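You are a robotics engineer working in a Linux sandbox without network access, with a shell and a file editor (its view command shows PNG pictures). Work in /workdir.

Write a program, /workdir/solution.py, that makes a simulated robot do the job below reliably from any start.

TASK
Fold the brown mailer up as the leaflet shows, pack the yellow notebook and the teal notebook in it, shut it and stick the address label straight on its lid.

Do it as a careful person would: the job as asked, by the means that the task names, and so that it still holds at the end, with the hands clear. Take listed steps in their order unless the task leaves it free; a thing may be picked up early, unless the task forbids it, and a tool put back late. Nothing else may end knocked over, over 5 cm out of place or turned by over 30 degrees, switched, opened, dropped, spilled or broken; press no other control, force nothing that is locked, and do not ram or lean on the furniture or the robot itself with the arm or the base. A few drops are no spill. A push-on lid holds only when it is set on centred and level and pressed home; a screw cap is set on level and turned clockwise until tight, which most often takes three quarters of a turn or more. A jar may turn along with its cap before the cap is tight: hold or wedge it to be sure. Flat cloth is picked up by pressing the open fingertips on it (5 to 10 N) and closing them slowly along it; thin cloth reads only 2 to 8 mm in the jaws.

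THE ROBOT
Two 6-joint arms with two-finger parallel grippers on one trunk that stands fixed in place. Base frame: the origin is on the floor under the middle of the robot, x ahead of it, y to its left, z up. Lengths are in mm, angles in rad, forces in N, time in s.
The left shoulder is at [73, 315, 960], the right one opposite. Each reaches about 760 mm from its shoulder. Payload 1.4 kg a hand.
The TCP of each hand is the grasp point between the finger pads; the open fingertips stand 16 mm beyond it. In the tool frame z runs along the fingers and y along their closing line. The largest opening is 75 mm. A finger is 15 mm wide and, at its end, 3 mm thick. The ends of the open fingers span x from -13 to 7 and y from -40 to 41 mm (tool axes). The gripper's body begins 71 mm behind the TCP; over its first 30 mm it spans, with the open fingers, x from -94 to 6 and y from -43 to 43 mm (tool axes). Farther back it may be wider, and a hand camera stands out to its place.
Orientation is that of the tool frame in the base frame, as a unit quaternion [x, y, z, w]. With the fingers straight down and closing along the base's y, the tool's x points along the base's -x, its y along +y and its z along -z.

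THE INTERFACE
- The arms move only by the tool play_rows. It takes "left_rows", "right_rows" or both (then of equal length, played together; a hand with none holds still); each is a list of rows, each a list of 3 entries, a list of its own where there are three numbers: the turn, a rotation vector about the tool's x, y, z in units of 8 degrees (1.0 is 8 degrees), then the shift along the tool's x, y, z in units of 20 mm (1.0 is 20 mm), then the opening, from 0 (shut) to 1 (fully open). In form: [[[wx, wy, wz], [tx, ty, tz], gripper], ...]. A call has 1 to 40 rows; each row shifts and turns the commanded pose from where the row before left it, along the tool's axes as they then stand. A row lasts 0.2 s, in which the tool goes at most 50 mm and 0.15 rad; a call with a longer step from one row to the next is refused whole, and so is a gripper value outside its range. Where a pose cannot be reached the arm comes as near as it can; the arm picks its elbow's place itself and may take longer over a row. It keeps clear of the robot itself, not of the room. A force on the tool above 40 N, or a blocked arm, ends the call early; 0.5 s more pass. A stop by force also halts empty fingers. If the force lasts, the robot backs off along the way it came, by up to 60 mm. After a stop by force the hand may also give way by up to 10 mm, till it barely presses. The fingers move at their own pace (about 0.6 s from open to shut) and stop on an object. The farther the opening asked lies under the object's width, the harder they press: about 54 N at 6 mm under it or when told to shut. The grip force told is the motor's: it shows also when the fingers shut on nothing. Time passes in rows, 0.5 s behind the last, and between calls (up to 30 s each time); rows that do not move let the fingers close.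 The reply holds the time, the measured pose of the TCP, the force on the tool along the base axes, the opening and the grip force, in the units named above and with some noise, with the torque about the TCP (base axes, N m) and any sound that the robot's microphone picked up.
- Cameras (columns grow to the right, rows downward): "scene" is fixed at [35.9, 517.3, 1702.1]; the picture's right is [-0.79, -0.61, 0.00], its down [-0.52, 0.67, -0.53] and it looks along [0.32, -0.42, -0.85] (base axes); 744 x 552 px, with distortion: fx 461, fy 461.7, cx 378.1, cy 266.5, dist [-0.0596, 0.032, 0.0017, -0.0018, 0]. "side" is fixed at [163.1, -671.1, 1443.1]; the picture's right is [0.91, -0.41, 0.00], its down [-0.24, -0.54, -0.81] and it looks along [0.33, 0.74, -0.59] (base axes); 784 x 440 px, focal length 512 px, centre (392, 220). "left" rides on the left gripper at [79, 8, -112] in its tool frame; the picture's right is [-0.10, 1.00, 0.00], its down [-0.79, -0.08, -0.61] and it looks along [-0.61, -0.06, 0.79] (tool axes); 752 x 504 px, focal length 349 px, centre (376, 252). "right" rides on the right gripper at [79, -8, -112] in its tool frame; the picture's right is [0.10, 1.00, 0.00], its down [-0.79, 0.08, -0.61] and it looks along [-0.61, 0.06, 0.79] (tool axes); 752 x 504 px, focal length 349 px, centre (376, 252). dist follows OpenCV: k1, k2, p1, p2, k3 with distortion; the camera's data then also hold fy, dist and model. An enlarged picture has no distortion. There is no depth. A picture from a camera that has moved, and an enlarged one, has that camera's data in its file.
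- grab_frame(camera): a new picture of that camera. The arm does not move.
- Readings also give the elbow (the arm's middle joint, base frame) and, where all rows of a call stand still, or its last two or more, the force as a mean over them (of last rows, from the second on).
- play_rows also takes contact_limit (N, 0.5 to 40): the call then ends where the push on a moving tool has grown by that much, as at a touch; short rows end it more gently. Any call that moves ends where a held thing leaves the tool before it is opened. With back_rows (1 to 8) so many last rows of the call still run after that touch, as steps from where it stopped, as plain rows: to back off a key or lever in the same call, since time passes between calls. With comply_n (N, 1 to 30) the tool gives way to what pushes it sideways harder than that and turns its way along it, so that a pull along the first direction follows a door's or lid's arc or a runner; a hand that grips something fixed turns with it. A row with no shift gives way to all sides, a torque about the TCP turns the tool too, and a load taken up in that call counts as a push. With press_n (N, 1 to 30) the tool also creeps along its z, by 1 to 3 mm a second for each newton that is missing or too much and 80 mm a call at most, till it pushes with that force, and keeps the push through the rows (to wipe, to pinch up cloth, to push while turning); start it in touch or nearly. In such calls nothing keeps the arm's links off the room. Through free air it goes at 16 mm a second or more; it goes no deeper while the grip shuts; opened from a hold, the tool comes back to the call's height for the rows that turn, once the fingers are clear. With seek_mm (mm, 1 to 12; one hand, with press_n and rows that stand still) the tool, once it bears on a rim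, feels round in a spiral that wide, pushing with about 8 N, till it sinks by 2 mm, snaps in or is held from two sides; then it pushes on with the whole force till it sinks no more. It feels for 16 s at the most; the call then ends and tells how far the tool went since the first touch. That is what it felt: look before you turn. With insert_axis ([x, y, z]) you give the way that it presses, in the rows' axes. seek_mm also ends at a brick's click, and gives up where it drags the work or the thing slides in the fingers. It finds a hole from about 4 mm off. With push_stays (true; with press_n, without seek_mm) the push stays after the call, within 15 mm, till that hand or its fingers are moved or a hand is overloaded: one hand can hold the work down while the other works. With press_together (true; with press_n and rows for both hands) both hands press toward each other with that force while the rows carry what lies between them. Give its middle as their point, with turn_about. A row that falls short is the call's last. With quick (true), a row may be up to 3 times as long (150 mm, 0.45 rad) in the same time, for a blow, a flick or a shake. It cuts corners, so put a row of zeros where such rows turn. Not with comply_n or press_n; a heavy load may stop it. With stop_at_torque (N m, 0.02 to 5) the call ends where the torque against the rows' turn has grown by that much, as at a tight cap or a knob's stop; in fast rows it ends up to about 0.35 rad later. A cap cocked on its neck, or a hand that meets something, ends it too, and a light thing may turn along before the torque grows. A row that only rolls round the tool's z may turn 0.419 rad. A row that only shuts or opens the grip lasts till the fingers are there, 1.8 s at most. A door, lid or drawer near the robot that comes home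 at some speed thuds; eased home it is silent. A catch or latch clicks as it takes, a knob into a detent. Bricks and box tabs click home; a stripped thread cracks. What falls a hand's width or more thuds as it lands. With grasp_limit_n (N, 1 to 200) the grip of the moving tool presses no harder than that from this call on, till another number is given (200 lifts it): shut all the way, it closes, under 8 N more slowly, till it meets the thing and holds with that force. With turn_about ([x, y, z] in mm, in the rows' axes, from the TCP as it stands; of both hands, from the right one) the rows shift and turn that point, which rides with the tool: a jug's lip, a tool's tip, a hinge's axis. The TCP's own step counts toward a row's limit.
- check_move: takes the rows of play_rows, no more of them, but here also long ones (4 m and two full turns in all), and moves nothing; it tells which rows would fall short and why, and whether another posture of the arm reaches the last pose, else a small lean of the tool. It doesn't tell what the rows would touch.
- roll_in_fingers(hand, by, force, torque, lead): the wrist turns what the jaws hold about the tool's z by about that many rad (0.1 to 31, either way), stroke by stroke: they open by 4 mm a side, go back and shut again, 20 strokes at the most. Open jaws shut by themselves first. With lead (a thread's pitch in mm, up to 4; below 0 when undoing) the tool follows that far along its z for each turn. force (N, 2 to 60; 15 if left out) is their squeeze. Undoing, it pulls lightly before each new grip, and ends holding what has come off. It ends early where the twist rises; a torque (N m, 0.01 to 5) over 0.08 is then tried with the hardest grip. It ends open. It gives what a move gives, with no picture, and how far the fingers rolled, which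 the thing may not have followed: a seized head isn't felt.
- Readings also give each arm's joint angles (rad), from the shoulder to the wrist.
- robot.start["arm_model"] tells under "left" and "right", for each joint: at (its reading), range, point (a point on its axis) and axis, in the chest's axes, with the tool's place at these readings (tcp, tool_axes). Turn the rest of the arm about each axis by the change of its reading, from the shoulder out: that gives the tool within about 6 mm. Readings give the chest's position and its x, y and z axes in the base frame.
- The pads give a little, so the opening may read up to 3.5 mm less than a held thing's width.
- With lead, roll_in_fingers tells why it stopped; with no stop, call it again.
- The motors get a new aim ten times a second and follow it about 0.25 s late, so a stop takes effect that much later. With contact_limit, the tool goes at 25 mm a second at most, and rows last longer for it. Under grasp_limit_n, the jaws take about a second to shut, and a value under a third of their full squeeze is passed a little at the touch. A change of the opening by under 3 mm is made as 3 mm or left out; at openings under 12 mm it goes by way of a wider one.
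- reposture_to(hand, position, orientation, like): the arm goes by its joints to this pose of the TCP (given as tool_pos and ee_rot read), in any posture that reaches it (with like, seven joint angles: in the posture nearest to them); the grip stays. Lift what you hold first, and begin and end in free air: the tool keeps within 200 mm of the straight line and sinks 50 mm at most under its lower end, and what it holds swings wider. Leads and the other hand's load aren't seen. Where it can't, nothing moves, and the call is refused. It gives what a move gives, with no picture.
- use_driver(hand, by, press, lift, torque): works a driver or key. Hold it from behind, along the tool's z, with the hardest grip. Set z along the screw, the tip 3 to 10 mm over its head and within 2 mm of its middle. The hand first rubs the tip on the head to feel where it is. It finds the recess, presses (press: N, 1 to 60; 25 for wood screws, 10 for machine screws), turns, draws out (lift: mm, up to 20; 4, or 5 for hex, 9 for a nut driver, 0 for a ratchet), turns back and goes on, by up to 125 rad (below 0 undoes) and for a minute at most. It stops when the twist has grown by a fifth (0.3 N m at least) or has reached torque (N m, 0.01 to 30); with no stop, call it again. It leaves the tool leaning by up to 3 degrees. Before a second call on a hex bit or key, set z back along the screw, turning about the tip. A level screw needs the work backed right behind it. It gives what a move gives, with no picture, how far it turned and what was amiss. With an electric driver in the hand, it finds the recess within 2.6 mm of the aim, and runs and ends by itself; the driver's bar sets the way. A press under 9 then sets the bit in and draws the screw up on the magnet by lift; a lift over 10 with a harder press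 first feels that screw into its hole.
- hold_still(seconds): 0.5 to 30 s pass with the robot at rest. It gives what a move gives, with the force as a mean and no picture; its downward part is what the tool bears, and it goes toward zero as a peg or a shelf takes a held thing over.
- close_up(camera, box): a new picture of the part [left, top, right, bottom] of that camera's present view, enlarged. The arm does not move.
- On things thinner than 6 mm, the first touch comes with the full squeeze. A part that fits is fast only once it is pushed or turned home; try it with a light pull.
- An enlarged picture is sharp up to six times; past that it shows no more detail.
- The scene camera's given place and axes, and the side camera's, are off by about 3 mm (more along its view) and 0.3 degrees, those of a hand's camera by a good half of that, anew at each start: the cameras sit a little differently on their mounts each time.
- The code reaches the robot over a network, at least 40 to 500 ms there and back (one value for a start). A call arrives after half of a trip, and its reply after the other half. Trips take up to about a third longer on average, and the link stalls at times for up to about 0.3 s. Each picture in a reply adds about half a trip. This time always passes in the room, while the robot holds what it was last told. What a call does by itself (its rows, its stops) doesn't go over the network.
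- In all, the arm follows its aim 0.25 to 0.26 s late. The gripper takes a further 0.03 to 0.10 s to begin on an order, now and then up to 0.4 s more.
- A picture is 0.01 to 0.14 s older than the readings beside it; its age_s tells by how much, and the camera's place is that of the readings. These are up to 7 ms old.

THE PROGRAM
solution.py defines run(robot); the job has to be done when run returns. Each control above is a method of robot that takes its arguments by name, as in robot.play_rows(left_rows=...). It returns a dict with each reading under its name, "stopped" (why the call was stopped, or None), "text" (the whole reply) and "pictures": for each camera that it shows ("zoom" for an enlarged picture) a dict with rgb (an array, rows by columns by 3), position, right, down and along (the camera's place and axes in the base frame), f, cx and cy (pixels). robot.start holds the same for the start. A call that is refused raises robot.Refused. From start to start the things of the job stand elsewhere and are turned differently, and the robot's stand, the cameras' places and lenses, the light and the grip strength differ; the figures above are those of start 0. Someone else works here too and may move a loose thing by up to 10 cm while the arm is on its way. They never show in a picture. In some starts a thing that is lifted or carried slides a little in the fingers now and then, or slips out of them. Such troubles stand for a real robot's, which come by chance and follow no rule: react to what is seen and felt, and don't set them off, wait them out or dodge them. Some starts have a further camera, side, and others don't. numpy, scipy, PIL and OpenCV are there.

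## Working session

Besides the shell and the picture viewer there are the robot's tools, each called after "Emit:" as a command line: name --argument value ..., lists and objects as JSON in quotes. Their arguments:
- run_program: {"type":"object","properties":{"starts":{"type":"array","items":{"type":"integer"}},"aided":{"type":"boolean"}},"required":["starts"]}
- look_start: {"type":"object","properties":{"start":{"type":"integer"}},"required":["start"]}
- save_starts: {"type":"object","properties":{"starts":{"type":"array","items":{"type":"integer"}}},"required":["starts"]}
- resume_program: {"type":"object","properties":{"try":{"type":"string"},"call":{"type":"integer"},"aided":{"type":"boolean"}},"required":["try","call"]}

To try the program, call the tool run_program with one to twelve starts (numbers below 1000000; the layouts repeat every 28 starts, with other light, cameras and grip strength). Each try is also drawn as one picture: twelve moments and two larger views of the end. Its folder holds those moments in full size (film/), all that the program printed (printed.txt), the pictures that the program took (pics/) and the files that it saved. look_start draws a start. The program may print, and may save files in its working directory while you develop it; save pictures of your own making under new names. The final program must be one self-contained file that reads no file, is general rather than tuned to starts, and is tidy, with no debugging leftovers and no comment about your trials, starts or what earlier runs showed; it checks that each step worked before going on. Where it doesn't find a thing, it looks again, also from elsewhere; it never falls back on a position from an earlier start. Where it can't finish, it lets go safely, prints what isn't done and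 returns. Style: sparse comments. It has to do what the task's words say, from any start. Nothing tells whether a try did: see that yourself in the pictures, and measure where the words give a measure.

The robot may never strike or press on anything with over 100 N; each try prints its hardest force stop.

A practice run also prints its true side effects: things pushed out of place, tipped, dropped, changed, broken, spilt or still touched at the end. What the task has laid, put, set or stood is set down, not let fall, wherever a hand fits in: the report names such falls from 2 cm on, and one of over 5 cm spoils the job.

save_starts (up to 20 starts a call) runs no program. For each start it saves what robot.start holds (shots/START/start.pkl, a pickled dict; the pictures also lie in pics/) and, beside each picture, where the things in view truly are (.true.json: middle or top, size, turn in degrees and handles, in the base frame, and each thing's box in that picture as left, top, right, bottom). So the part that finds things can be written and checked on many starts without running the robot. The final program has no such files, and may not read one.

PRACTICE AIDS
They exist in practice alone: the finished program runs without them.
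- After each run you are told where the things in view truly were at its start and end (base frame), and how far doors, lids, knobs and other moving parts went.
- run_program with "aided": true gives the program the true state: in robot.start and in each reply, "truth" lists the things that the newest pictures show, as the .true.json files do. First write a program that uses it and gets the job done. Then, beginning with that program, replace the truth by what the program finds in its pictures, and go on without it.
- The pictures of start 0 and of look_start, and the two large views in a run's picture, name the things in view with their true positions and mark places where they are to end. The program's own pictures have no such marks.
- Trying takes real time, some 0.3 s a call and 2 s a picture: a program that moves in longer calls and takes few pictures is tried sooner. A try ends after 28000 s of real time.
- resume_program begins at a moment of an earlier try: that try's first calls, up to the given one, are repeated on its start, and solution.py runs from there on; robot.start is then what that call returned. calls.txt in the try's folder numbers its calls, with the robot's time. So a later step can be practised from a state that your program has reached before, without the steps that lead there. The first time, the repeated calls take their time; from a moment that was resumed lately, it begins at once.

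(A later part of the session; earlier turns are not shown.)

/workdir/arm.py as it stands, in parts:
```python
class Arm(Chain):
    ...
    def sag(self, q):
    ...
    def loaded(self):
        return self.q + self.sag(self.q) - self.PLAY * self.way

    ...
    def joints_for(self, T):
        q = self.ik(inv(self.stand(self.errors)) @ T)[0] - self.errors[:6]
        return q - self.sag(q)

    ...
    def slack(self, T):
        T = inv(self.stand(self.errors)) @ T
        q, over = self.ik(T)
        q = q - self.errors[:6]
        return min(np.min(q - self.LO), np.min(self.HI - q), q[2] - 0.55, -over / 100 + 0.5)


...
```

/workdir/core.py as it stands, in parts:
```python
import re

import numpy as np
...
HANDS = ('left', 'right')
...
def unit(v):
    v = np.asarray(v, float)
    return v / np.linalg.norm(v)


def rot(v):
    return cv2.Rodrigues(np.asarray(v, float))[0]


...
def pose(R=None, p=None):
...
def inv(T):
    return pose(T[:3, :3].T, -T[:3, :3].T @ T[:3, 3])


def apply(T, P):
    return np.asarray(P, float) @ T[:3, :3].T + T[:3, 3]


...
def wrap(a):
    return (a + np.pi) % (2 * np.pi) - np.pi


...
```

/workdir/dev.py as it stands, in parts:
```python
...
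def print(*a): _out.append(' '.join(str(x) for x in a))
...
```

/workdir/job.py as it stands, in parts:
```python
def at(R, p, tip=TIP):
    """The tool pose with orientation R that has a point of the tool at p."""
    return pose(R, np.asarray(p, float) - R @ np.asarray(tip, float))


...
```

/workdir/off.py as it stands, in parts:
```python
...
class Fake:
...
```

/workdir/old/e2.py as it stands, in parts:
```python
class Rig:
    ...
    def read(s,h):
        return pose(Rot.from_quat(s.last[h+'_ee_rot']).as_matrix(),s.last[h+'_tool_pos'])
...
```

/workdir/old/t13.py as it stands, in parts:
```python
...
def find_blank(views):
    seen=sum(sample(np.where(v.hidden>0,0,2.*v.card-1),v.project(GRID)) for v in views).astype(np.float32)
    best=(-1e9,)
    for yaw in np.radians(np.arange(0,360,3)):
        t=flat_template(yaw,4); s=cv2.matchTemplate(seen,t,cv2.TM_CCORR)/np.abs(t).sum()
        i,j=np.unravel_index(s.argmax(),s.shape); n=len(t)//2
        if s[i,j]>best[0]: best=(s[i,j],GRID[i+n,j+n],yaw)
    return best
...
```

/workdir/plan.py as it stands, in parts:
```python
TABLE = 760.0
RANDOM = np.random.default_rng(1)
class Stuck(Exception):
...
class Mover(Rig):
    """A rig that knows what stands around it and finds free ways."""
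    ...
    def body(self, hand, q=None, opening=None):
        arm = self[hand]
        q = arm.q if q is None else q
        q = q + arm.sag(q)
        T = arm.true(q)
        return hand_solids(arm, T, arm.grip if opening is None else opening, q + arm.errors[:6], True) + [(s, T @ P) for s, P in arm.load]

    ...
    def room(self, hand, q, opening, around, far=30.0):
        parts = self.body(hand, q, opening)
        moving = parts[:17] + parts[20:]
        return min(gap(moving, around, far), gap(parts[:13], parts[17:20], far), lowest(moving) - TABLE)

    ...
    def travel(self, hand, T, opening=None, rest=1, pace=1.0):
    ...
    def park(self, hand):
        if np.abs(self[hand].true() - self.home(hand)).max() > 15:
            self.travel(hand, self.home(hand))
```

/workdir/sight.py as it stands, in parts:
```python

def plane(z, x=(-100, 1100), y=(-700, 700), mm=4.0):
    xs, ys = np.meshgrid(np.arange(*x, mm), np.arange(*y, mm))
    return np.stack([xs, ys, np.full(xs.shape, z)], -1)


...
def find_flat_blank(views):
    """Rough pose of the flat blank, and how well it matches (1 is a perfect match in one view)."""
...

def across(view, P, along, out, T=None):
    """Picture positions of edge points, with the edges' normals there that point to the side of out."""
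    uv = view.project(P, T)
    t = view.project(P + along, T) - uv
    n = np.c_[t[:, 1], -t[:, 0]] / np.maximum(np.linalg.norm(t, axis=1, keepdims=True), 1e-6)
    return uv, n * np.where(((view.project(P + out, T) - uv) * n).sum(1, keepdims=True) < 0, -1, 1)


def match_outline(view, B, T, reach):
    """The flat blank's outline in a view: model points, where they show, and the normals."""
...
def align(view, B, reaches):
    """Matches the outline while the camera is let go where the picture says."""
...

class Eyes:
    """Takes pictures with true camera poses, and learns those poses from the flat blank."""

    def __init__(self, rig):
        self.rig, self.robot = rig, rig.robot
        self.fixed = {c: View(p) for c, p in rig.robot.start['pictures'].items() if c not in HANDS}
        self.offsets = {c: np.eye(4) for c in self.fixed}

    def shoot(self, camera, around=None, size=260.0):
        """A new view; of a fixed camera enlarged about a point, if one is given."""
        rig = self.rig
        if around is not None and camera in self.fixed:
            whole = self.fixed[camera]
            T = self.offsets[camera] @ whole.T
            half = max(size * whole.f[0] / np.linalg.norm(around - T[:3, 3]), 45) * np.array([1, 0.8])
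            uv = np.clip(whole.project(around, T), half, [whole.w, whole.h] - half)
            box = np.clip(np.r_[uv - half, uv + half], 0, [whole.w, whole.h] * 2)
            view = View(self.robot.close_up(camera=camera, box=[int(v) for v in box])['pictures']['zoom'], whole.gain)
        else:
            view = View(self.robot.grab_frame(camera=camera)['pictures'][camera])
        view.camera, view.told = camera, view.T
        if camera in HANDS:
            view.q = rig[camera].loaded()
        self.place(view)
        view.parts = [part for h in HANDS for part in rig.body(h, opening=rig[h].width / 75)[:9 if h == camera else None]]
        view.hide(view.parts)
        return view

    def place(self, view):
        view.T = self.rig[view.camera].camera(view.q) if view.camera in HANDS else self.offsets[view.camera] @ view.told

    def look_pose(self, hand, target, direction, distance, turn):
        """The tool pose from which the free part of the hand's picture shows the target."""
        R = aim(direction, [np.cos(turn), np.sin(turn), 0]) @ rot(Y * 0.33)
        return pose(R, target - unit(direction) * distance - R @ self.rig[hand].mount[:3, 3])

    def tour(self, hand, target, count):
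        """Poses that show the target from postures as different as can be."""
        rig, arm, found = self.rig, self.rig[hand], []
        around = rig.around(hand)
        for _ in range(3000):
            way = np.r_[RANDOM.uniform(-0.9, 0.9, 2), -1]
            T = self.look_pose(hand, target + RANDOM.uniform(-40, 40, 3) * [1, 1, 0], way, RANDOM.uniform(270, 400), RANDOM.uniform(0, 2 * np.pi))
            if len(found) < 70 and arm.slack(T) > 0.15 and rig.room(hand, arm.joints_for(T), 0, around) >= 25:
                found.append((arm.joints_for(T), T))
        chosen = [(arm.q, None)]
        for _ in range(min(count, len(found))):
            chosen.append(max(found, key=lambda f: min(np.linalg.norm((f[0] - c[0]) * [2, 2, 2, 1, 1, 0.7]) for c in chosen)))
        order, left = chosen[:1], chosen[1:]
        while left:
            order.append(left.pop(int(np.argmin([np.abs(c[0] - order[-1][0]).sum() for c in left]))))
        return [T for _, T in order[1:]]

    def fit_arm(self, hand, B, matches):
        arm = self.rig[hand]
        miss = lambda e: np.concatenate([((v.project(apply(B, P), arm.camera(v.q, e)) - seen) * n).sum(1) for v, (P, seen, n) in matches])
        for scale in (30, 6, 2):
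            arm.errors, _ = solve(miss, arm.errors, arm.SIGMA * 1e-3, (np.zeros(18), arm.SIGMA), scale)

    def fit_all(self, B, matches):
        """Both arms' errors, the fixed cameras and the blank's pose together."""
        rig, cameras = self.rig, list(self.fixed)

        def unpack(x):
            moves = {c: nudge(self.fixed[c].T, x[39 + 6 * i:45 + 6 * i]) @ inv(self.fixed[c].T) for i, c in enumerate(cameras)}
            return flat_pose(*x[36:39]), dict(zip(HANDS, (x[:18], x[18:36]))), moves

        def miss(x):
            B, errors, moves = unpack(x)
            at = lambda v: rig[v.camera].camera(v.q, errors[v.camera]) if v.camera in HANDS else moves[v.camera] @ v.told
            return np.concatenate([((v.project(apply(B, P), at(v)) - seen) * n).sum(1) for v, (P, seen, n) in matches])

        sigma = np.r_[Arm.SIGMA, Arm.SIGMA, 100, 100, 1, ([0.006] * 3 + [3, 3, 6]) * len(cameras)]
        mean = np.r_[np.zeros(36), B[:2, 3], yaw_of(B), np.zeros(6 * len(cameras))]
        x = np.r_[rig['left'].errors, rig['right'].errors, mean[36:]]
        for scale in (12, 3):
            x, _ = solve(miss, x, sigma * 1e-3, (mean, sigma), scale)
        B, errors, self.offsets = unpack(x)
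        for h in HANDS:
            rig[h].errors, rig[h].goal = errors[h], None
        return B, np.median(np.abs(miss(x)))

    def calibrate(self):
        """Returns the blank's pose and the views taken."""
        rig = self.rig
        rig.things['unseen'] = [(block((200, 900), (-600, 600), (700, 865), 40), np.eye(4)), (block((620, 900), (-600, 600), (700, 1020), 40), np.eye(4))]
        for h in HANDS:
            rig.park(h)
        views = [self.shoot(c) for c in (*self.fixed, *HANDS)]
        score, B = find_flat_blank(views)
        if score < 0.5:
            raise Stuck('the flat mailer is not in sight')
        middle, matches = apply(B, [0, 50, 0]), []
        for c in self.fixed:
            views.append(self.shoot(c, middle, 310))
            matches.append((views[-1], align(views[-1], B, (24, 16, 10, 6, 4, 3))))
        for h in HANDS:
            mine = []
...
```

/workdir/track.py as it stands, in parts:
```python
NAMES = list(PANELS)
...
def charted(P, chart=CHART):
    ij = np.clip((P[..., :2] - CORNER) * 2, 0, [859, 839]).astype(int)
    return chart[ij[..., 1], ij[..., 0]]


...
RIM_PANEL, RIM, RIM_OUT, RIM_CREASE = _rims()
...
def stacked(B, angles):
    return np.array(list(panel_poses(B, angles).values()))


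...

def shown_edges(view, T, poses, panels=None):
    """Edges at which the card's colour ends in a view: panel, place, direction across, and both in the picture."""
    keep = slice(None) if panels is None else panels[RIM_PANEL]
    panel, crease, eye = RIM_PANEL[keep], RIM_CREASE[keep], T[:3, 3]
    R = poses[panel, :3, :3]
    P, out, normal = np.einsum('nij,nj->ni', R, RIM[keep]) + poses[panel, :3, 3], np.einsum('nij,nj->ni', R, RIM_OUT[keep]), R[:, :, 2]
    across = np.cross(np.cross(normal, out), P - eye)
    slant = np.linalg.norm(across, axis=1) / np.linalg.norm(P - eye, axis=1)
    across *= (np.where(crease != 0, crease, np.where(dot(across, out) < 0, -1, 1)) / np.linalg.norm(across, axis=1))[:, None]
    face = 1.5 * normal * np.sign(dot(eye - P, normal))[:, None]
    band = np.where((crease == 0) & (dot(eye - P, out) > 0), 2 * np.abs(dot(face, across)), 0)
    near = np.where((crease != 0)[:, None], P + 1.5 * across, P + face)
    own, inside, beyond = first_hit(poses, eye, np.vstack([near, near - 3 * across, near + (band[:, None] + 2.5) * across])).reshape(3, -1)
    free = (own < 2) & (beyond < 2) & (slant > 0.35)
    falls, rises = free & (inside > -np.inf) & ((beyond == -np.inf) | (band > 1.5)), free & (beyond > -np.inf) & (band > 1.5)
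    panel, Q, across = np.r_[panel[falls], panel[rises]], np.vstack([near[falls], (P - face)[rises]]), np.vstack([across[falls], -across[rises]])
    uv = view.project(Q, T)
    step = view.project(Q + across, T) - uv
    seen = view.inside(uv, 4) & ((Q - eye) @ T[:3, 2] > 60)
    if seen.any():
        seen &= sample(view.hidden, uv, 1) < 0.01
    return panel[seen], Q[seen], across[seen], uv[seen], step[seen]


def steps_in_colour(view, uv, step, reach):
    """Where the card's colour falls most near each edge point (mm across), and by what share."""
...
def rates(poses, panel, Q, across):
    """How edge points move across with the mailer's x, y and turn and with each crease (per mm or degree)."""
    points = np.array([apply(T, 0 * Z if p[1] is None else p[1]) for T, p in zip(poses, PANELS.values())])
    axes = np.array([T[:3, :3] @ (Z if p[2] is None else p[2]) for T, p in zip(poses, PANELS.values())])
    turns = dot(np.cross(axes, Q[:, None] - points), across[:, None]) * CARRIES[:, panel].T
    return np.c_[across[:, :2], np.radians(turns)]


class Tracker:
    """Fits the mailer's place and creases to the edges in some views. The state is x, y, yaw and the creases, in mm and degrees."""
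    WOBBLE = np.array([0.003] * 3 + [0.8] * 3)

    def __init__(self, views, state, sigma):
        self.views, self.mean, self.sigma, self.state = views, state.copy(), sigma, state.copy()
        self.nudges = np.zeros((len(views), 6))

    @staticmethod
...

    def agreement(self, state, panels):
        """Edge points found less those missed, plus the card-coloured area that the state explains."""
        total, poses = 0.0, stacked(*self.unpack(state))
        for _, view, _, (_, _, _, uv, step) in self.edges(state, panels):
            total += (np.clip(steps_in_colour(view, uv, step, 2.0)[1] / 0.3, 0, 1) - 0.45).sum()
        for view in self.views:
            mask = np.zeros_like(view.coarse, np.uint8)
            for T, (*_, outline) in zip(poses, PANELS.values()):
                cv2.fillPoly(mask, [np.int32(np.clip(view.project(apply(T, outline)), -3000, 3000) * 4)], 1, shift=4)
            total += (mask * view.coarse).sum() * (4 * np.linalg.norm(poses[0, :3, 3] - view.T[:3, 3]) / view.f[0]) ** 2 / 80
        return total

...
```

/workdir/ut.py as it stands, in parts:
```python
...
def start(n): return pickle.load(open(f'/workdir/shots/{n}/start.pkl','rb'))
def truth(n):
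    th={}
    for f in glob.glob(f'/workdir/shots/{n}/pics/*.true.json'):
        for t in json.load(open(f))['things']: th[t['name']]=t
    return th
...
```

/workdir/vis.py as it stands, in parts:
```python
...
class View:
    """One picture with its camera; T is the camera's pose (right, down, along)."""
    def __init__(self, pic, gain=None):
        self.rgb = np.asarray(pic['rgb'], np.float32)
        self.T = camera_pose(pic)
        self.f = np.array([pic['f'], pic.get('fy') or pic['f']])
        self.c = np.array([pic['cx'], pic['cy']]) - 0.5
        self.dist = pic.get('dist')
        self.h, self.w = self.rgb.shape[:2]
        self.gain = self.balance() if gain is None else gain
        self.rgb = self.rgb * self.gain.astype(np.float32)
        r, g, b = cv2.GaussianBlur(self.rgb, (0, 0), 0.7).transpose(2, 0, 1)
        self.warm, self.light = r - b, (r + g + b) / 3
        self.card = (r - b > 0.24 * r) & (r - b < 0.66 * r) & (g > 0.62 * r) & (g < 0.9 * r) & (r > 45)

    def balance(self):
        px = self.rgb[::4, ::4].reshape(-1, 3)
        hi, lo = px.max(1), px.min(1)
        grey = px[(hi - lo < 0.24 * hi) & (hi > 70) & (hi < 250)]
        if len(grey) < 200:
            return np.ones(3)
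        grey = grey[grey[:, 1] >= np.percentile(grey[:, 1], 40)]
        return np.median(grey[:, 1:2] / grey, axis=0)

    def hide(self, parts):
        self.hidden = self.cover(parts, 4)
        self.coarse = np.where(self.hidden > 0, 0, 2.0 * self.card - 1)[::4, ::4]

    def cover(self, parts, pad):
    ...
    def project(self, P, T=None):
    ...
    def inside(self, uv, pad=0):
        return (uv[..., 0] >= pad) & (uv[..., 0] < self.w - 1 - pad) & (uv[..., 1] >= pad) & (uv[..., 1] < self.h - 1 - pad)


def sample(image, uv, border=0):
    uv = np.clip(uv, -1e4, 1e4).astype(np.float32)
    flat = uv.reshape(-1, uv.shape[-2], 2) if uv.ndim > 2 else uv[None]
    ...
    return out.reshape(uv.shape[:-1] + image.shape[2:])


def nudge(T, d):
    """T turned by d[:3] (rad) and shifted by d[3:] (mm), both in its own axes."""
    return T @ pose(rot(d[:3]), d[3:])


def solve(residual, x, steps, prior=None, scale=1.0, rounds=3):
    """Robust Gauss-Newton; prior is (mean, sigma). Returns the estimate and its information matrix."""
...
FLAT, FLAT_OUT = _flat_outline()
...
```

View /workdir/v/a.jpg

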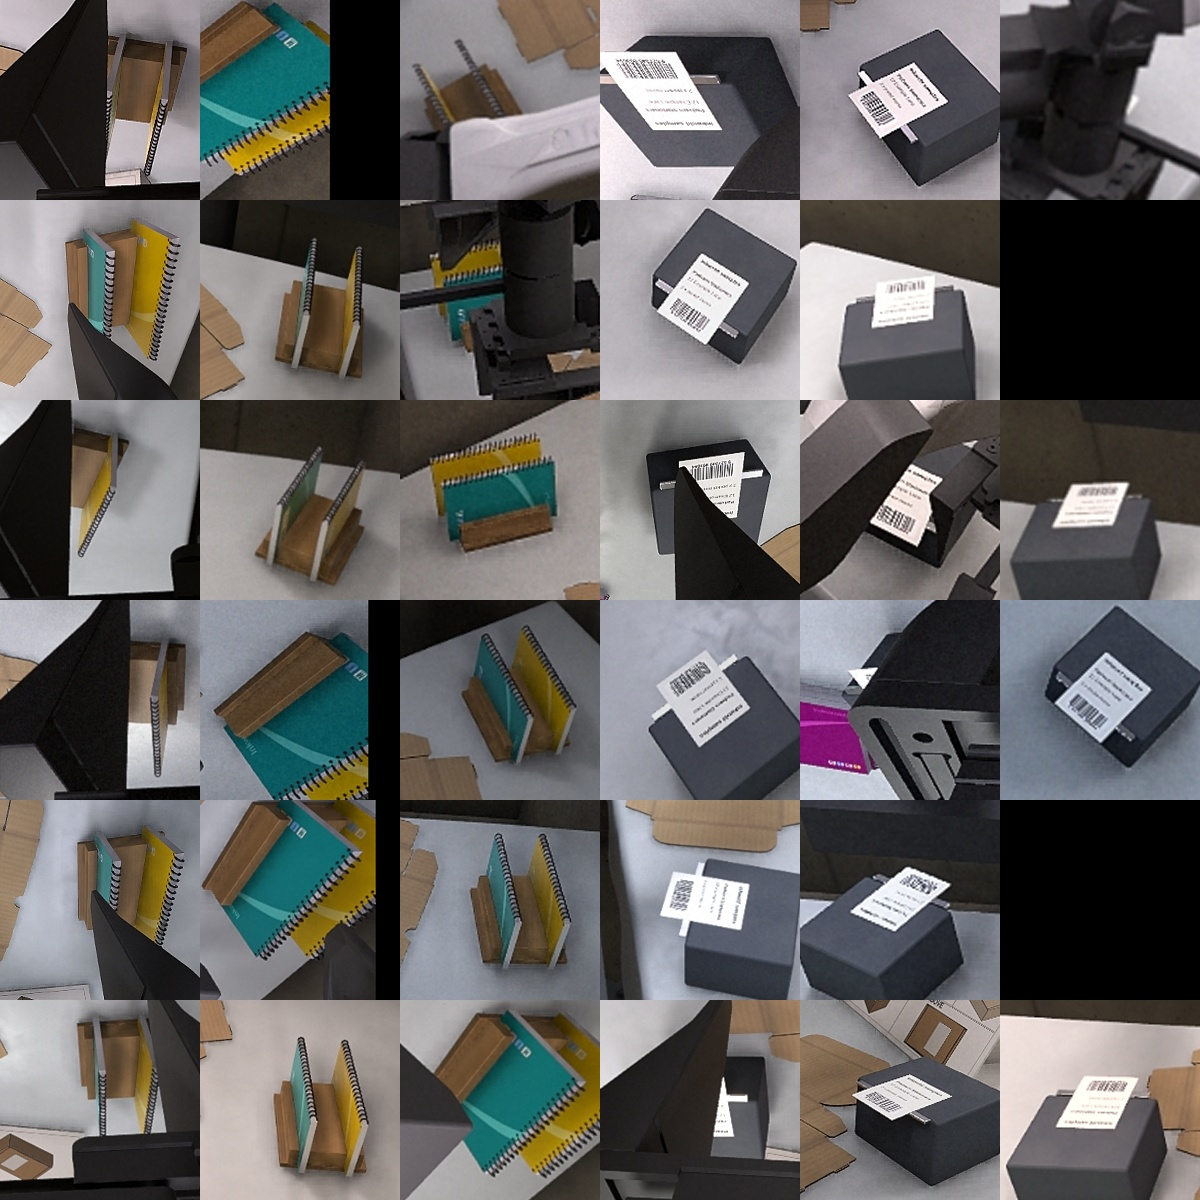

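```bash
cd /workdir && cat >> track.py <<'E'


def plane(z, x=(-100, 1100), y=(-700, 700), mm=4.0):
    xs, ys = np.meshgrid(np.arange(*x, mm), np.arange(*y, mm))
    return np.stack([xs, ys, np.full(xs.shape, z)], -1)


def flat_pose(x, y, yaw):
    return pose(rot(Z * yaw), [x, y, TABLE + 1.5])


def yaw_of(T):
    return np.arctan2(T[1, 0], T[0, 0])


def patch(colour, sign, xs, ys, zs):
    """Marks: points above the table at which a colour is to show (sign 1) or not to show (-1)."""
    return [(colour, sign, np.array([(x, y, z - 1.5) for x in np.atleast_1d(xs) for y in np.atleast_1d(ys) for z in np.atleast_1d(zs)], float))]


def book_marks(colour, y=0.0, edge=4):
    xs, zs, ends = np.linspace(edge - 73, 73 - edge, 13), (44, 60, 76, 92), np.array([-73 - edge, 73 + edge])
    return patch(colour, 1, xs, y, zs) + patch(colour, -1, ends, y, zs) + patch(colour, -1, xs, y, 104 + edge) + patch(colour, -1, xs, [y - 14, y + 14], 124)


def flat_book_marks(colour, z):
    xs, ys = np.linspace(-68, 68, 12), np.linspace(-38, 38, 7)
    return patch(colour, 1, xs, ys, z) + patch(colour, -1, [-79, 79], ys, z) + patch(colour, -1, xs, [-53, 53], z)


def label_marks(edge=3.0, z=75, ground='bright'):
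    xs, ys, both = np.linspace(-26, 26, 14), np.linspace(-5, 38, 12), np.array([-1, 1])
    rim = patch(ground, 1, (30 - edge) * both, ys, z) + patch(ground, 1, xs, 42.5 - edge, z)
    return rim + patch(ground, -1, (30 + edge) * both, ys, z) + patch(ground, -1, xs, 42.5 + edge, z)


FEEDER_MARKS = (label_marks(4) + patch('bright', 1, [-26, 26], np.linspace(-38, -10, 8), 75) + patch('bright', 1, np.linspace(-20, 20, 6), np.linspace(-12, 30, 6), 75)
                + patch('bright', -1, [-48, 48], np.linspace(0, 88, 8), 75) + patch('bright', -1, np.linspace(-40, 40, 6), [65, 85], 75))


def mailer_marks(angles):
    poses = stacked(np.eye(4), angles)
    inner = plane(0, (-200, 204), (-108, 276), 12).reshape(-1, 3)
    inner = inner[charted(inner) < 255]
    rim = np.flatnonzero(RIM_CREASE == 0)[::2]
    moved = lambda panel, P: np.einsum('nij,nj->ni', poses[panel, :3, :3], P) + poses[panel, :3, 3]
    return [('card', 1, moved(charted(inner), inner)), ('card', -1, moved(RIM_PANEL[rim], RIM[rim] + 10 * RIM_OUT[rim]))]


def likeness(views, marks, T):
    """How well marks at a pose match: 1 for each view in which all do."""
    total = sum(sign * sample(view.shows(colour), view.project(apply(T, P))).sum() for view in views for colour, sign, P in marks)
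    return total / sum(len(P) for *_, P in marks)


def polish(views, marks, T, steps=(4, 2, 1)):
    best = likeness(views, marks, T)
    for step in steps:
        for _ in range(8):
            tries = [T @ pose(rot(Z * d[2] / 50), [*d[:2], 0]) for d in step * np.r_[np.eye(3), -np.eye(3)]]
            score, k = max((likeness(views, marks, tried), k) for k, tried in enumerate(tries))
            if score <= best:
                break
            best, T = score, tries[k]
    return best, T


def locate(views, marks, yaws, around=(450, 0), span=(400, 680)):
    """The best pose on the table for marks, with its likeness; yaws are in degrees."""
    n, layers = int(max(np.hypot(*P[:, :2].T).max() for *_, P in marks) / 4) + 2, {}
    box = [(c - s - 4 * n, c + s + 4 * n + 1) for c, s in zip(around, np.broadcast_to(span, 2))]
    for colour, sign, P in marks:
        for level in np.unique(P[:, 2] // 16):
            layers.setdefault((colour, level), []).extend((*p, sign) for p in P[P[:, 2] // 16 == level])
    maps = []
    for (colour, _), rows in layers.items():
        rows = np.array(rows)
        grid = plane(TABLE + 1.5 + rows[:, 2].mean(), *box)
        maps.append((rows, cv2.blur(sum(sample(view.shows(colour), view.project(grid)) for view in views), (2, 2), anchor=(0, 0))))
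    best = (-np.inf, None)
    for yaw in np.radians(yaws):
        score = 0
        for rows, seen in maps:
            shape, ij = np.zeros((2 * n + 1, 2 * n + 1), np.float32), ((rows[:, :3] @ rot(Z * yaw).T)[:, :2] / 4 + n).astype(int)
            np.add.at(shape, (ij[:, 1], ij[:, 0]), rows[:, 3])
            score = score + cv2.matchTemplate(seen, shape, cv2.TM_CCORR)
        i, j = np.unravel_index(score.argmax(), score.shape)
        if score[i, j] > best[0]:
            best = (score[i, j], flat_pose(*grid[i + n, j + n, :2], yaw))
    return polish(views, marks, best[1])


def table_edge(views):
    """The x at which the table begins, from the views that don't show its front."""
    grid, votes = plane(TABLE, (150, 420), (-320, 320), 3), 0
    for view in views:
        seen = sample(view.shows('bright'), view.project(grid))
        steps = np.minimum(seen[:, 3:], -seen[:, :-3]).clip(0).sum(0)
        votes = votes + steps * np.where(view.T[0, 3] > grid[0, 3:, 0] - 30, 1, 0.2)
    return grid[0, np.argmax(np.convolve(votes, [1, 2, 1], 'same')), 0] + 4.5, votes.max()
E
python - <<'E'
s=open('/workdir/sight.py').read()
a=s.index("def plane("); b=s.index("def across(")
s=s[:a]+s[b:]
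s=s.replace("score, B = find_flat_blank(views)","score, B = locate(views, mailer_marks({}), np.arange(0, 360, 4), (450, 50), (250, 400))")
open('/workdir/sight.py','w').write(s)
s=open('/workdir/vis.py').read()
a=s.index("        r, g, b = cv2.GaussianBlur"); b=s.index("    def balance")
s=s[:a]+'''        self.smooth = cv2.GaussianBlur(self.rgb, (0, 0), 0.7)
        self.warm, self.maps = self.smooth[..., 0] - self.smooth[..., 2], {}

'''+s[b:]
s=s.replace('''        self.coarse = np.where(self.hidden > 0, 0, 2.0 * self.card - 1)[::4, ::4]
''','''        self.coarse = self.shows('card')[::4, ::4]

    def shows(self, colour):
        """Per pixel, from 1 where the colour shows to -1 where it doesn't; 0 behind the robot."""
        if colour not in self.maps:
            r, g, b = self.smooth.transpose(2, 0, 1)
            if colour == 'card':
                seen = 2.0 * ((r - b > 0.24 * r) & (r - b < 0.66 * r) & (g > 0.62 * r) & (g < 0.9 * r) & (r > 40)) - 1
            elif colour == 'teal':
                seen = ((np.minimum(g, 1.25 * b) - r) / (g + 15) - 0.2) / 0.1
            elif colour == 'yellow':
                seen = np.minimum((g - b) / (g + 15) - 0.46, 2 * (g / (r + 5) - 0.7)) / 0.1
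            elif colour == 'white':
                seen = (b / (r + 5) - 0.76) / 0.18
            else:
                seen = (b / np.percentile(b[::4, ::4], 90) - 0.6) / 0.35
            self.maps[colour] = np.where(self.hidden > 0, 0, np.clip(seen, -1, 1)).astype(np.float32)
        return self.maps[colour]
''')
open('/workdir/vis.py','w').write(s)
E
cat > q.py <<'E'
from tt import *
E=[]
for n in range(28):
    st=ut.start(n); T=ut.truth(n); rig=Mover(Fake(st)); V=[]
    for c in sys.argv[1].split(','):
        v=View(st['pictures'][c]); v.hide([p for h in HANDS for p in rig.body(h)]); V.append(v)
    t0=time.time(); s,B=locate(V,mailer_marks({}),np.arange(0,360,4),(450,50),(250,400)); t1=time.time()
    m=T['brown mailer']; o=f"{n:2d} B {s:.2f} {B[:2,3]-m['centre'][:2]} {np.degrees(wrap(yaw_of(B)-np.radians(m['yaw']))):.0f}"
    s,L=locate(V,FEEDER_MARKS,np.arange(0,360,8)); m=T['address label']; t2=time.time()
    o+=f" | L {s:.2f} {L[:2,3]-m['centre'][:2]} {np.degrees(wrap(yaw_of(L)-np.radians(m['yaw']))):.0f}"
    s,H=locate(V,book_marks('teal',-28)+book_marks('yellow',28),np.arange(0,360,8)); a,b=(np.array(T[k+' notebook']['centre'][:2]) for k in ('teal','yellow')); t3=time.time()
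    o+=f" | H {s:.2f} {H[:2,3]-(a+b)/2} {np.degrees(wrap(yaw_of(H)+np.pi/2-np.arctan2(*(b-a)[::-1]))):.0f}"
    print(o,'| rim %.0f %.0f'%table_edge(V),f'{t1-t0:.1f} {t2-t1:.1f} {t3-t2:.1f}')
E
python q.py scene,side
```

```text
 0 B 1.65 [7.5 3.7] 0 | L 0.81 [ 401. -171.] -108 | H 0.35 [ 161.5 -956.6] -70 | rim 298 9 0.1 0.1 0.4
 1 B 1.58 [-3.5 -5.2] 0 | L 1.41 [ 0.9 -3.7] 1 | H 1.28 [  3. -14.] 5 | rim 310 60 0.1 0.1 0.4
 2 B 1.46 [ 2.6 -5.4] 0 | L 1.47 [ 1.  -0.2] -1 | H 0.99 [ -5.5 -11.4] 5 | rim 256 75 0.1 0.1 0.4
 3 B 1.58 [1.6 2.8] 0 | L 1.39 [3.4 3.8] 0 | H 0.30 [-41.4   0.2] -2 | rim 260 51 0.1 0.1 0.5
 4 B 1.31 [-17.   -3.6] 1 | L 1.10 [-26.9  -7.7] 179 | H 0.39 [-9.5 -4.8] -2 | rim 238 18 0.1 0.1 0.5
 5 B 1.25 [-3.1 -5.7] 0 | L 1.58 [ 1. -5.] 1 | H 1.24 [  3.2 -10. ] -1 | rim 310 54 0.1 0.1 0.4
 6 B 1.21 [-0.1  0.4] 0 | L 1.35 [ 0. -2.] -1 | H 0.58 [-1.5 -4.9] 0 | rim 206 93 0.1 0.1 0.4
 7 B 1.63 [0.6 4.3] -1 | L 1.44 [-2.9  0.1] -179 | H 0.81 [ 4.8 -8.6] -4 | rim 256 77 0.1 0.1 0.4
 8 B 1.68 [5.5 0.2] 1 | L 1.41 [3.  1.2] 0 | H 0.67 [  0.1 -13.8] -1 | rim 310 92 0.1 0.1 0.4
 9 B 1.21 [ 6.8 -5.5] 1 | L 0.91 [ 8.7 -3.6] -179 | H 0.71 [ 1.5 -3. ] 0 | rim 320 96 0.1 0.1 0.4
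10 B 1.62 [3.4 3.5] 1 | L 1.59 [3. 3.] 0 | H 0.53 [41.6  6.9] -59 | rim 206 78 0.1 0.1 0.4
11 B 1.21 [-5.9 -1.2] 1 | L 1.29 [-0.3 -0.9] 1 | H 1.31 [ 1.5 -5. ] 0 | rim 206 104 0.1 0.1 0.4
12 B 1.37 [1.7 6.2] 1 | L 1.52 [3.  5.3] -0 | H 0.87 [4.5 3. ] 0 | rim 262 71 0.1 0.1 0.5
13 B 1.59 [ 0.9 -3.7] 0 | L 1.44 [ 1. -3.] 1 | H 1.59 [ 0.6 -6.9] 1 | rim 308 90 0.1 0.1 0.4
14 B 1.52 [3.3 3.9] -0 | L 1.35 [1.7 1.2] 2 | H 1.22 [3.8 0. ] 1 | rim 308 103 0.1 0.1 0.4
15 B 1.72 [ 0.1 -0.9] -0 | L 1.49 [1. 1.] -2 | H 0.97 [-3.  -7.4] 1 | rim 256 84 0.1 0.1 0.4
16 B 1.38 [-6.9 -3. ] 0 | L 1.27 [-10.8  -8. ] -3 | H 0.28 [ 3. -7.] -2 | rim 244 110 0.1 0.1 0.4
17 B 1.60 [-3.6  4.9] 1 | L 1.45 [-1.4  1.9] 1 | H 1.09 [-1. -2.] 0 | rim 302 35 0.1 0.1 0.4
18 B 1.50 [-2.8  6.8] 1 | L 1.57 [-1.  6.] 1 | H 0.85 [ 7.6 10.6] 3 | rim 250 68 0.1 0.1 0.4
19 B 1.68 [-1.9 -0.4] 1 | L 1.30 [ 4.6 -0.9] -0 | H 0.66 [ 3.  -2.6] 0 | rim 206 103 0.1 0.1 0.4
20 B 1.63 [-5.2 -2.3] -0 | L 1.45 [-3.2 -0.5] -1 | H 1.74 [-0.7 -1.3] -0 | rim 352 43 0.1 0.1 0.4
21 B 1.64 [-1.2  6.4] 0 | L 1.53 [0.  2.7] -1 | H 0.70 [ 3.4 -0.1] -0 | rim 202 212 0.1 0.1 0.4
22 B 1.73 [-2.  5.] -1 | L 1.49 [-1.9  2. ] 0 | H 0.84 [-3.  -1.3] -1 | rim 304 94 0.1 0.1 0.4
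23 B 1.74 [-5.  7.] 0 | L 1.35 [0.1 3.4] -1 | H 1.46 [ 1.6 -0.7] 2 | rim 356 42 0.1 0.1 0.4
24 B 1.69 [3.  5.5] 1 | L 1.18 [5.  1.9] 0 | H 0.78 [ 8.  -2.9] -1 | rim 266 94 0.1 0.1 0.5
25 B 1.54 [-0.  8.] 0 | L 0.80 [157.3   6.9] -130 | H 0.98 [-8.2  7.6] 0 | rim 254 139 0.1 0.1 0.5
26 B 1.34 [-6.1  3.3] -1 | L 1.05 [ -15. -252.] -124 | H 1.20 [ 2.9 -4.1] 0 | rim 254 83 0.1 0.1 0.5
27 B 1.67 [6.9 3.6] 1 | L 1.23 [9. 4.] 2 | H 1.25 [  4.9 -10.5] 1 | rim 262 100 0.1 0.1 0.4
```

```bash
cd /workdir
python - <<'E'
s=open('/workdir/track.py').read()
a=s.index("class Tracker:"); b=s.index("    def agreement")
s=s[:a]+'''def system(view, poses, panel, Q, across, step):
    """The rates of edge points with the state and with the camera's turn and shift, and their noise."""
    camera = -np.c_[np.cross(Q - view.T[:3, 3], across), across]
    return rates(poses, panel, Q, across), camera, np.hypot(0.6, 0.5 / np.linalg.norm(step, axis=1))


class Tracker:
    """Fits the mailer's place and creases to the edges in some views. The state is x, y, yaw and the creases, in mm and degrees."""
    WOBBLE = np.array([0.003] * 3 + [0.8] * 3)

    def __init__(self, views, state, sigma, covered=()):
        self.views, self.mean, self.sigma, self.state = views, state.copy(), sigma, state.copy()
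        self.nudges, self.spread = np.zeros((len(views), 6)), np.diag(sigma ** 2)
        self.panels = np.array([name not in covered for name in NAMES])

    @staticmethod
    def pack(B, angles):
        return np.r_[B[:2, 3], np.degrees(yaw_of(B)), [angles[name] for name in NAMES[1:]]]

    @staticmethod
    def unpack(state):
        return flat_pose(*state[:2], np.radians(state[2])), dict(zip(NAMES[1:], state[3:]))

    def edges(self, state, panels=True):
        poses = stacked(*self.unpack(state))
        for k, view in enumerate(self.views):
            T = pose(rot(self.nudges[k, :3]) @ view.T[:3, :3], view.T[:3, 3] + self.nudges[k, 3:])
            found = shown_edges(view, T, poses, self.panels & panels)
            if len(found[0]):
                yield k, view, poses, found

    def foresee(self, view):
        """How many edge points a further view would show, and the variances of the state with it."""
        poses = stacked(*self.unpack(self.state))
        panel, Q, across, _, step = shown_edges(view, view.T, poses, self.panels)
        *parts, noise = system(view, poses, panel, Q, across, step)
        J, n = np.hstack(parts) / (3 * noise[:, None]), len(self.state)
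        H = J.T @ J + np.diag(np.r_[np.zeros(n), self.WOBBLE ** -2.0])
        H[:n, :n] += np.linalg.inv(self.spread)
        return len(Q), np.diag(np.linalg.inv(H))[:n]

    def fit(self, reaches, panels=True):
        """Leaves the covariance of the state, and per panel the edge points looked for and found."""
        n = len(self.state)
        prior = np.r_[self.sigma, np.tile(self.WOBBLE, len(self.views))] ** -2.0
        for reach in reaches:
            rows, misses, noises = [np.zeros((0, len(prior)))], [[]], [[]]
            self.sought, self.found = np.zeros((2, len(NAMES)))
            for k, view, poses, (panel, Q, across, uv, step) in self.edges(self.state, panels):
                miss, share = steps_in_colour(view, uv, step, reach)
                J, ok = np.zeros((len(Q), len(prior))), share > 0.13
                J[:, :n], J[:, n + 6 * k:n + 6 * k + 6], noise = system(view, poses, panel, Q, across, step)
                rows, misses, noises = rows + [J[ok]], misses + [miss[ok]], noises + [noise[ok]]
                self.sought += np.bincount(panel, minlength=len(NAMES))
                self.found += np.bincount(panel[ok & (np.abs(miss) < 1.8 * noise)], minlength=len(NAMES))
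            J, miss, noise = np.vstack(rows), np.concatenate(misses), np.concatenate(noises)
            off, change = np.r_[self.state - self.mean, self.nudges.ravel()], np.zeros(len(prior))
            for width in (0.7 * reach, 0.5 * reach, 0.35 * reach, 0.35 * reach):
                weight = 0.25 / noise ** 2 / (1 + ((miss - J @ change) / np.maximum(width, 1.5 * noise)) ** 2) ** 2
                H = J.T @ (J * weight[:, None]) + np.diag(prior)
                change = np.linalg.solve(H, J.T @ (weight * miss) - prior * off)
            self.state += change[:n]
            self.nudges += change[n:].reshape(-1, 6)
        self.spread = np.linalg.inv(H)[:n, :n]

'''+s[b:]
s=s.replace("def shown_edges(view, T, poses, panels=None):","def shown_edges(view, T, poses, panels):").replace("    keep = slice(None) if panels is None else panels[RIM_PANEL]\n","    keep = panels[RIM_PANEL]\n")
open('/workdir/track.py','w').write(s)

s=open('/workdir/sight.py').read()
a=s.index("class Eyes:"); b=s.index("    def look_pose")
s=s[:a]+'''class Eyes:
    """Takes pictures with true camera poses, and learns those poses from the flat blank."""

    def __init__(self, rig):
        self.rig, self.robot = rig, rig.robot
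        self.whole = {c: View(p) for c, p in rig.robot.start['pictures'].items()}
        self.offsets = {c: np.eye(4) for c in self.whole if c not in HANDS}

    def shoot(self, camera, around=None, size=260.0):
        """A new view; of a fixed camera enlarged about a point, if one is given."""
        whole = self.whole[camera]
        if around is not None and camera not in HANDS:
            T = self.offsets[camera] @ whole.T
            half = np.minimum(max(size * whole.f[0] / np.linalg.norm(around - T[:3, 3]), 60) * np.array([1, 0.8]), [whole.w / 2, whole.h / 2])
            uv = np.clip(whole.project(around, T), half, [whole.w, whole.h] - half)
            view = View(self.robot.close_up(camera=camera, box=[int(v) for v in np.r_[uv - half, uv + half]])['pictures']['zoom'], whole.gain)
        else:
            view = View(self.robot.grab_frame(camera=camera)['pictures'][camera])
        return self.mount(view, camera)

    def preview(self, camera, q=None):
        """A view without its picture: where the camera would be and what the robot would hide."""
        return self.mount(copy.copy(self.whole[camera]), camera, q)

    def mount(self, view, camera, q=None):
        rig = self.rig
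        view.camera, view.told = camera, view.T
        if camera in HANDS:
            view.q = rig[camera].loaded() if q is None else q + rig[camera].sag(q)
        self.place(view)
        own = [] if camera not in HANDS else rig.body(camera, q, rig[camera].width / 75 if q is None else 0)
        view.hide(own[:9] + own[20:] + [part for h in HANDS if h != camera for part in rig.body(h, opening=rig[h].width / 75)])
        return view

    def place(self, view):
        view.T = self.rig[view.camera].camera(view.q) if view.camera in HANDS else self.offsets[view.camera] @ view.told

'''+s[b:]
a=s.index("    def tour("); b=s.index("    def fit_arm")
s=s[:a]+'''    def outlooks(self, hand, target, count, distances, slant=0.9):
        """Free poses, with their joint angles, from which the hand's camera shows a target."""
        rig, arm, found = self.rig, self.rig[hand], []
        around = rig.around(hand)
        for _ in range(60 * count):
            way = np.r_[RANDOM.uniform(-slant, slant, 2), -1]
            T = self.look_pose(hand, target + RANDOM.uniform(-30, 30, 3) * [1, 1, 0], way, RANDOM.uniform(*distances), RANDOM.uniform(0, 2 * np.pi))
            if T[0, 3] < 570 and abs(T[1, 3]) < 470 and arm.slack(T) > 0.15 and rig.room(hand, arm.joints_for(T), 0, around) >= 25:
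                found.append((arm.joints_for(T), T))
                if len(found) == count:
                    break
        return found

    def peek(self, hands, target, worth, distances=(220, 380)):
        """Takes a picture from where it is worth the most; worth judges a preview."""
        rig, options = self.rig, []
        for h in hands:
            options.append((worth(self.preview(h)), h, None))
            for q, T in self.outlooks(h, target, 60 // len(hands), distances, 1.2):
                options.append((worth(self.preview(h, q)) - 0.15 - 0.05 * np.abs(q - rig[h].q).sum(), h, T))
        for _, hand, T in sorted(options, key=lambda option: -option[0]):
            try:
                if T is None or rig.travel(hand, T, 0, rest=3):
                    break
            except Stuck:
                pass
        return self.shoot(hand)

    def regard(self, hand, T, marks, views=(), normal=Z):
        """A picture of marks at a pose, as square to them as can be and from a new direction."""
        P = apply(T, np.vstack([P for *_, P in marks]))
        middle = P.mean(0)

        def worth(view):
            way = view.T[:3, 3] - middle
            known = max([0.8] + [unit(way) @ unit(v.T[:3, 3] - middle) for v in views])
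            return view.share(P) * (3 + 2 * min(unit(way) @ T[:3, :3] @ normal, 0.8) - np.linalg.norm(way) / 300) - 5 * known

        return self.peek([hand], middle, worth, (190, 380))

    def tour(self, hand, target, count):
        """Poses that show the target from postures as different as can be."""
        found, chosen = self.outlooks(hand, target, 70, (270, 400)), [(self.rig[hand].q, None)]
        for _ in range(min(count, len(found))):
            chosen.append(max(found, key=lambda f: min(np.linalg.norm((f[0] - c[0]) * [2, 2, 2, 1, 1, 0.7]) for c in chosen)))
        order, left = chosen[:1], chosen[1:]
        while left:
            order.append(left.pop(int(np.argmin([np.abs(c[0] - order[-1][0]).sum() for c in left]))))
        return [T for _, T in order[1:]]

'''+s[b:]
s=s.replace("rig, cameras = self.rig, list(self.fixed)","rig, cameras = self.rig, list(self.offsets)")
s=s.replace("nudge(self.fixed[c].T, x[39 + 6 * i:45 + 6 * i]) @ inv(self.fixed[c].T)","nudge(self.whole[c].T, x[39 + 6 * i:45 + 6 * i]) @ inv(self.whole[c].T)")
a=s.index("    def calibrate(self):")
s=s[:a]+'''    def find_blank(self):
        """The flat blank's rough pose, and the views that showed it."""
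        for h in HANDS:
            self.rig.park(h)
        views = [self.shoot(c) for c in self.whole]
        for k in range(4):
            for T in self.tour(HANDS[k % 2], np.array([440, 0, TABLE]), min(k, 1)):
                self.rig.travel(HANDS[k % 2], T, 0, rest=3)
                views.append(self.shoot(HANDS[k % 2]))
                self.rig.park(HANDS[k % 2])
            score, B = locate(views, mailer_marks({}), np.arange(0, 360, 4), (450, 50), (250, 400))
            print('blank', score, B[:2, 3])  #DEV
            if score > 0.9:
                return B
        raise Stuck('the flat mailer is not in sight')

    def calibrate(self):
        """Returns the blank's pose and the views taken."""
        rig, B = self.rig, self.find_blank()
        middle, views, matches = apply(B, [0, 50, 0]), [], []
        for h in HANDS:
            mine = []
            for T in self.tour(h, middle, 9):
                for c in self.offsets:
                    shown = self.preview(c).share(apply(B, FLAT))
                    if shown > max([0.4] + [v.shown + 0.2 for v in views if v.camera == c]):
                        views.append(self.shoot(c, middle, 310))
                        views[-1].shown = shown
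                        matches.append((views[-1], align(views[-1], B, (24, 16, 10, 6, 4, 3))))
                        print('cal', c, round(shown, 2), matches[-1][1] and len(matches[-1][1][0]))  #DEV
                rig.travel(h, T, 0, rest=3)
                views.append(self.shoot(h))
                match = align(views[-1], B, (40, 30, 20, 12, 8, 5, 3, 2)[2 * (len(mine) > 2):])
                if match:
                    mine.append((views[-1], match))
                    self.fit_arm(h, B, mine)
            print('cal', h, [len(m[1][0]) for m in mine])  #DEV
            if len(mine) < 5:
                raise Stuck(f'the {h} camera does not show the mailer well enough')
            matches += mine
            rig.park(h)
        matches = [m for m in matches if m[1]]
        self.offsets = {c: T for c, T in self.offsets.items() if any(v.camera == c for v, _ in matches)}
        views = [v for v in views if v.camera in (*HANDS, *self.offsets)]
        for _ in range(2):
            B, miss = self.fit_all(B, matches)
            for view in views:
                self.place(view)
            matches = [(v, match_outline(v, B, v.T, 3)) for v in views]
        print('cal', B[:2, 3], np.degrees(yaw_of(B)), miss)  #DEV
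        return B, views
'''
open('/workdir/sight.py','w').write(s)

s=open('/workdir/vis.py').read()
s=s.replace('''        self.coarse = self.shows('card')[::4, ::4]
''','''
    def share(self, P):
        """How many of the points are in sight, as a share."""
        uv = self.project(P)
        return np.mean(self.inside(uv, 6) & (sample(self.hidden, uv) < 0.01) & ((P - self.T[:3, 3]) @ self.T[:3, 2] > 60))
''')
open('/workdir/vis.py','w').write(s)
s=open('/workdir/track.py').read()
s=s.replace("            mask = np.zeros_like(view.coarse, np.uint8)\n","            seen = view.shows('card')[::4, ::4]\n            mask = np.zeros(seen.shape, np.uint8)\n").replace("(mask * view.coarse)","(mask * seen)")
open('/workdir/track.py','w').write(s)
s=open('/workdir/core.py').read()
s=s.replace("import re\n","import copy\nimport re\n",1)
open('/workdir/core.py','w').write(s)
E
sed -n 296,312p job.py
```

```text
    def seen_from(self, side):
        """The angles of the mailer, mirrored if side is -1."""
        swap = str.maketrans('LR', 'RL') if side < 0 else {}
        return {name.translate(swap): angle for name, angle in self.angles.items()}

    def touch(self, side, name, point, R, force=0, rise=0, **angles):
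        """The station at which shut fingers push on the outer face of a panel."""
        P = panel_poses(np.eye(4), {**self.seen_from(side), **angles})[name]
        T = against(name, P, at(R, apply(P, [*point, -1.5])))
        return station(self.frame(side), up(rise) @ T, 0, force * P[:3, 2])

    def ear_way(self, side, name, toward, lean, camera, turn):
        sign = 1 if name == 'bear' else -1
        return lambda angle, *push: self.touch(side, name + 'R', (135, 86 * sign), tool(toward, lean, camera - sign * turn * angle), *push, **{name + 'R': angle})

    def flap_way(self, side, first):
```

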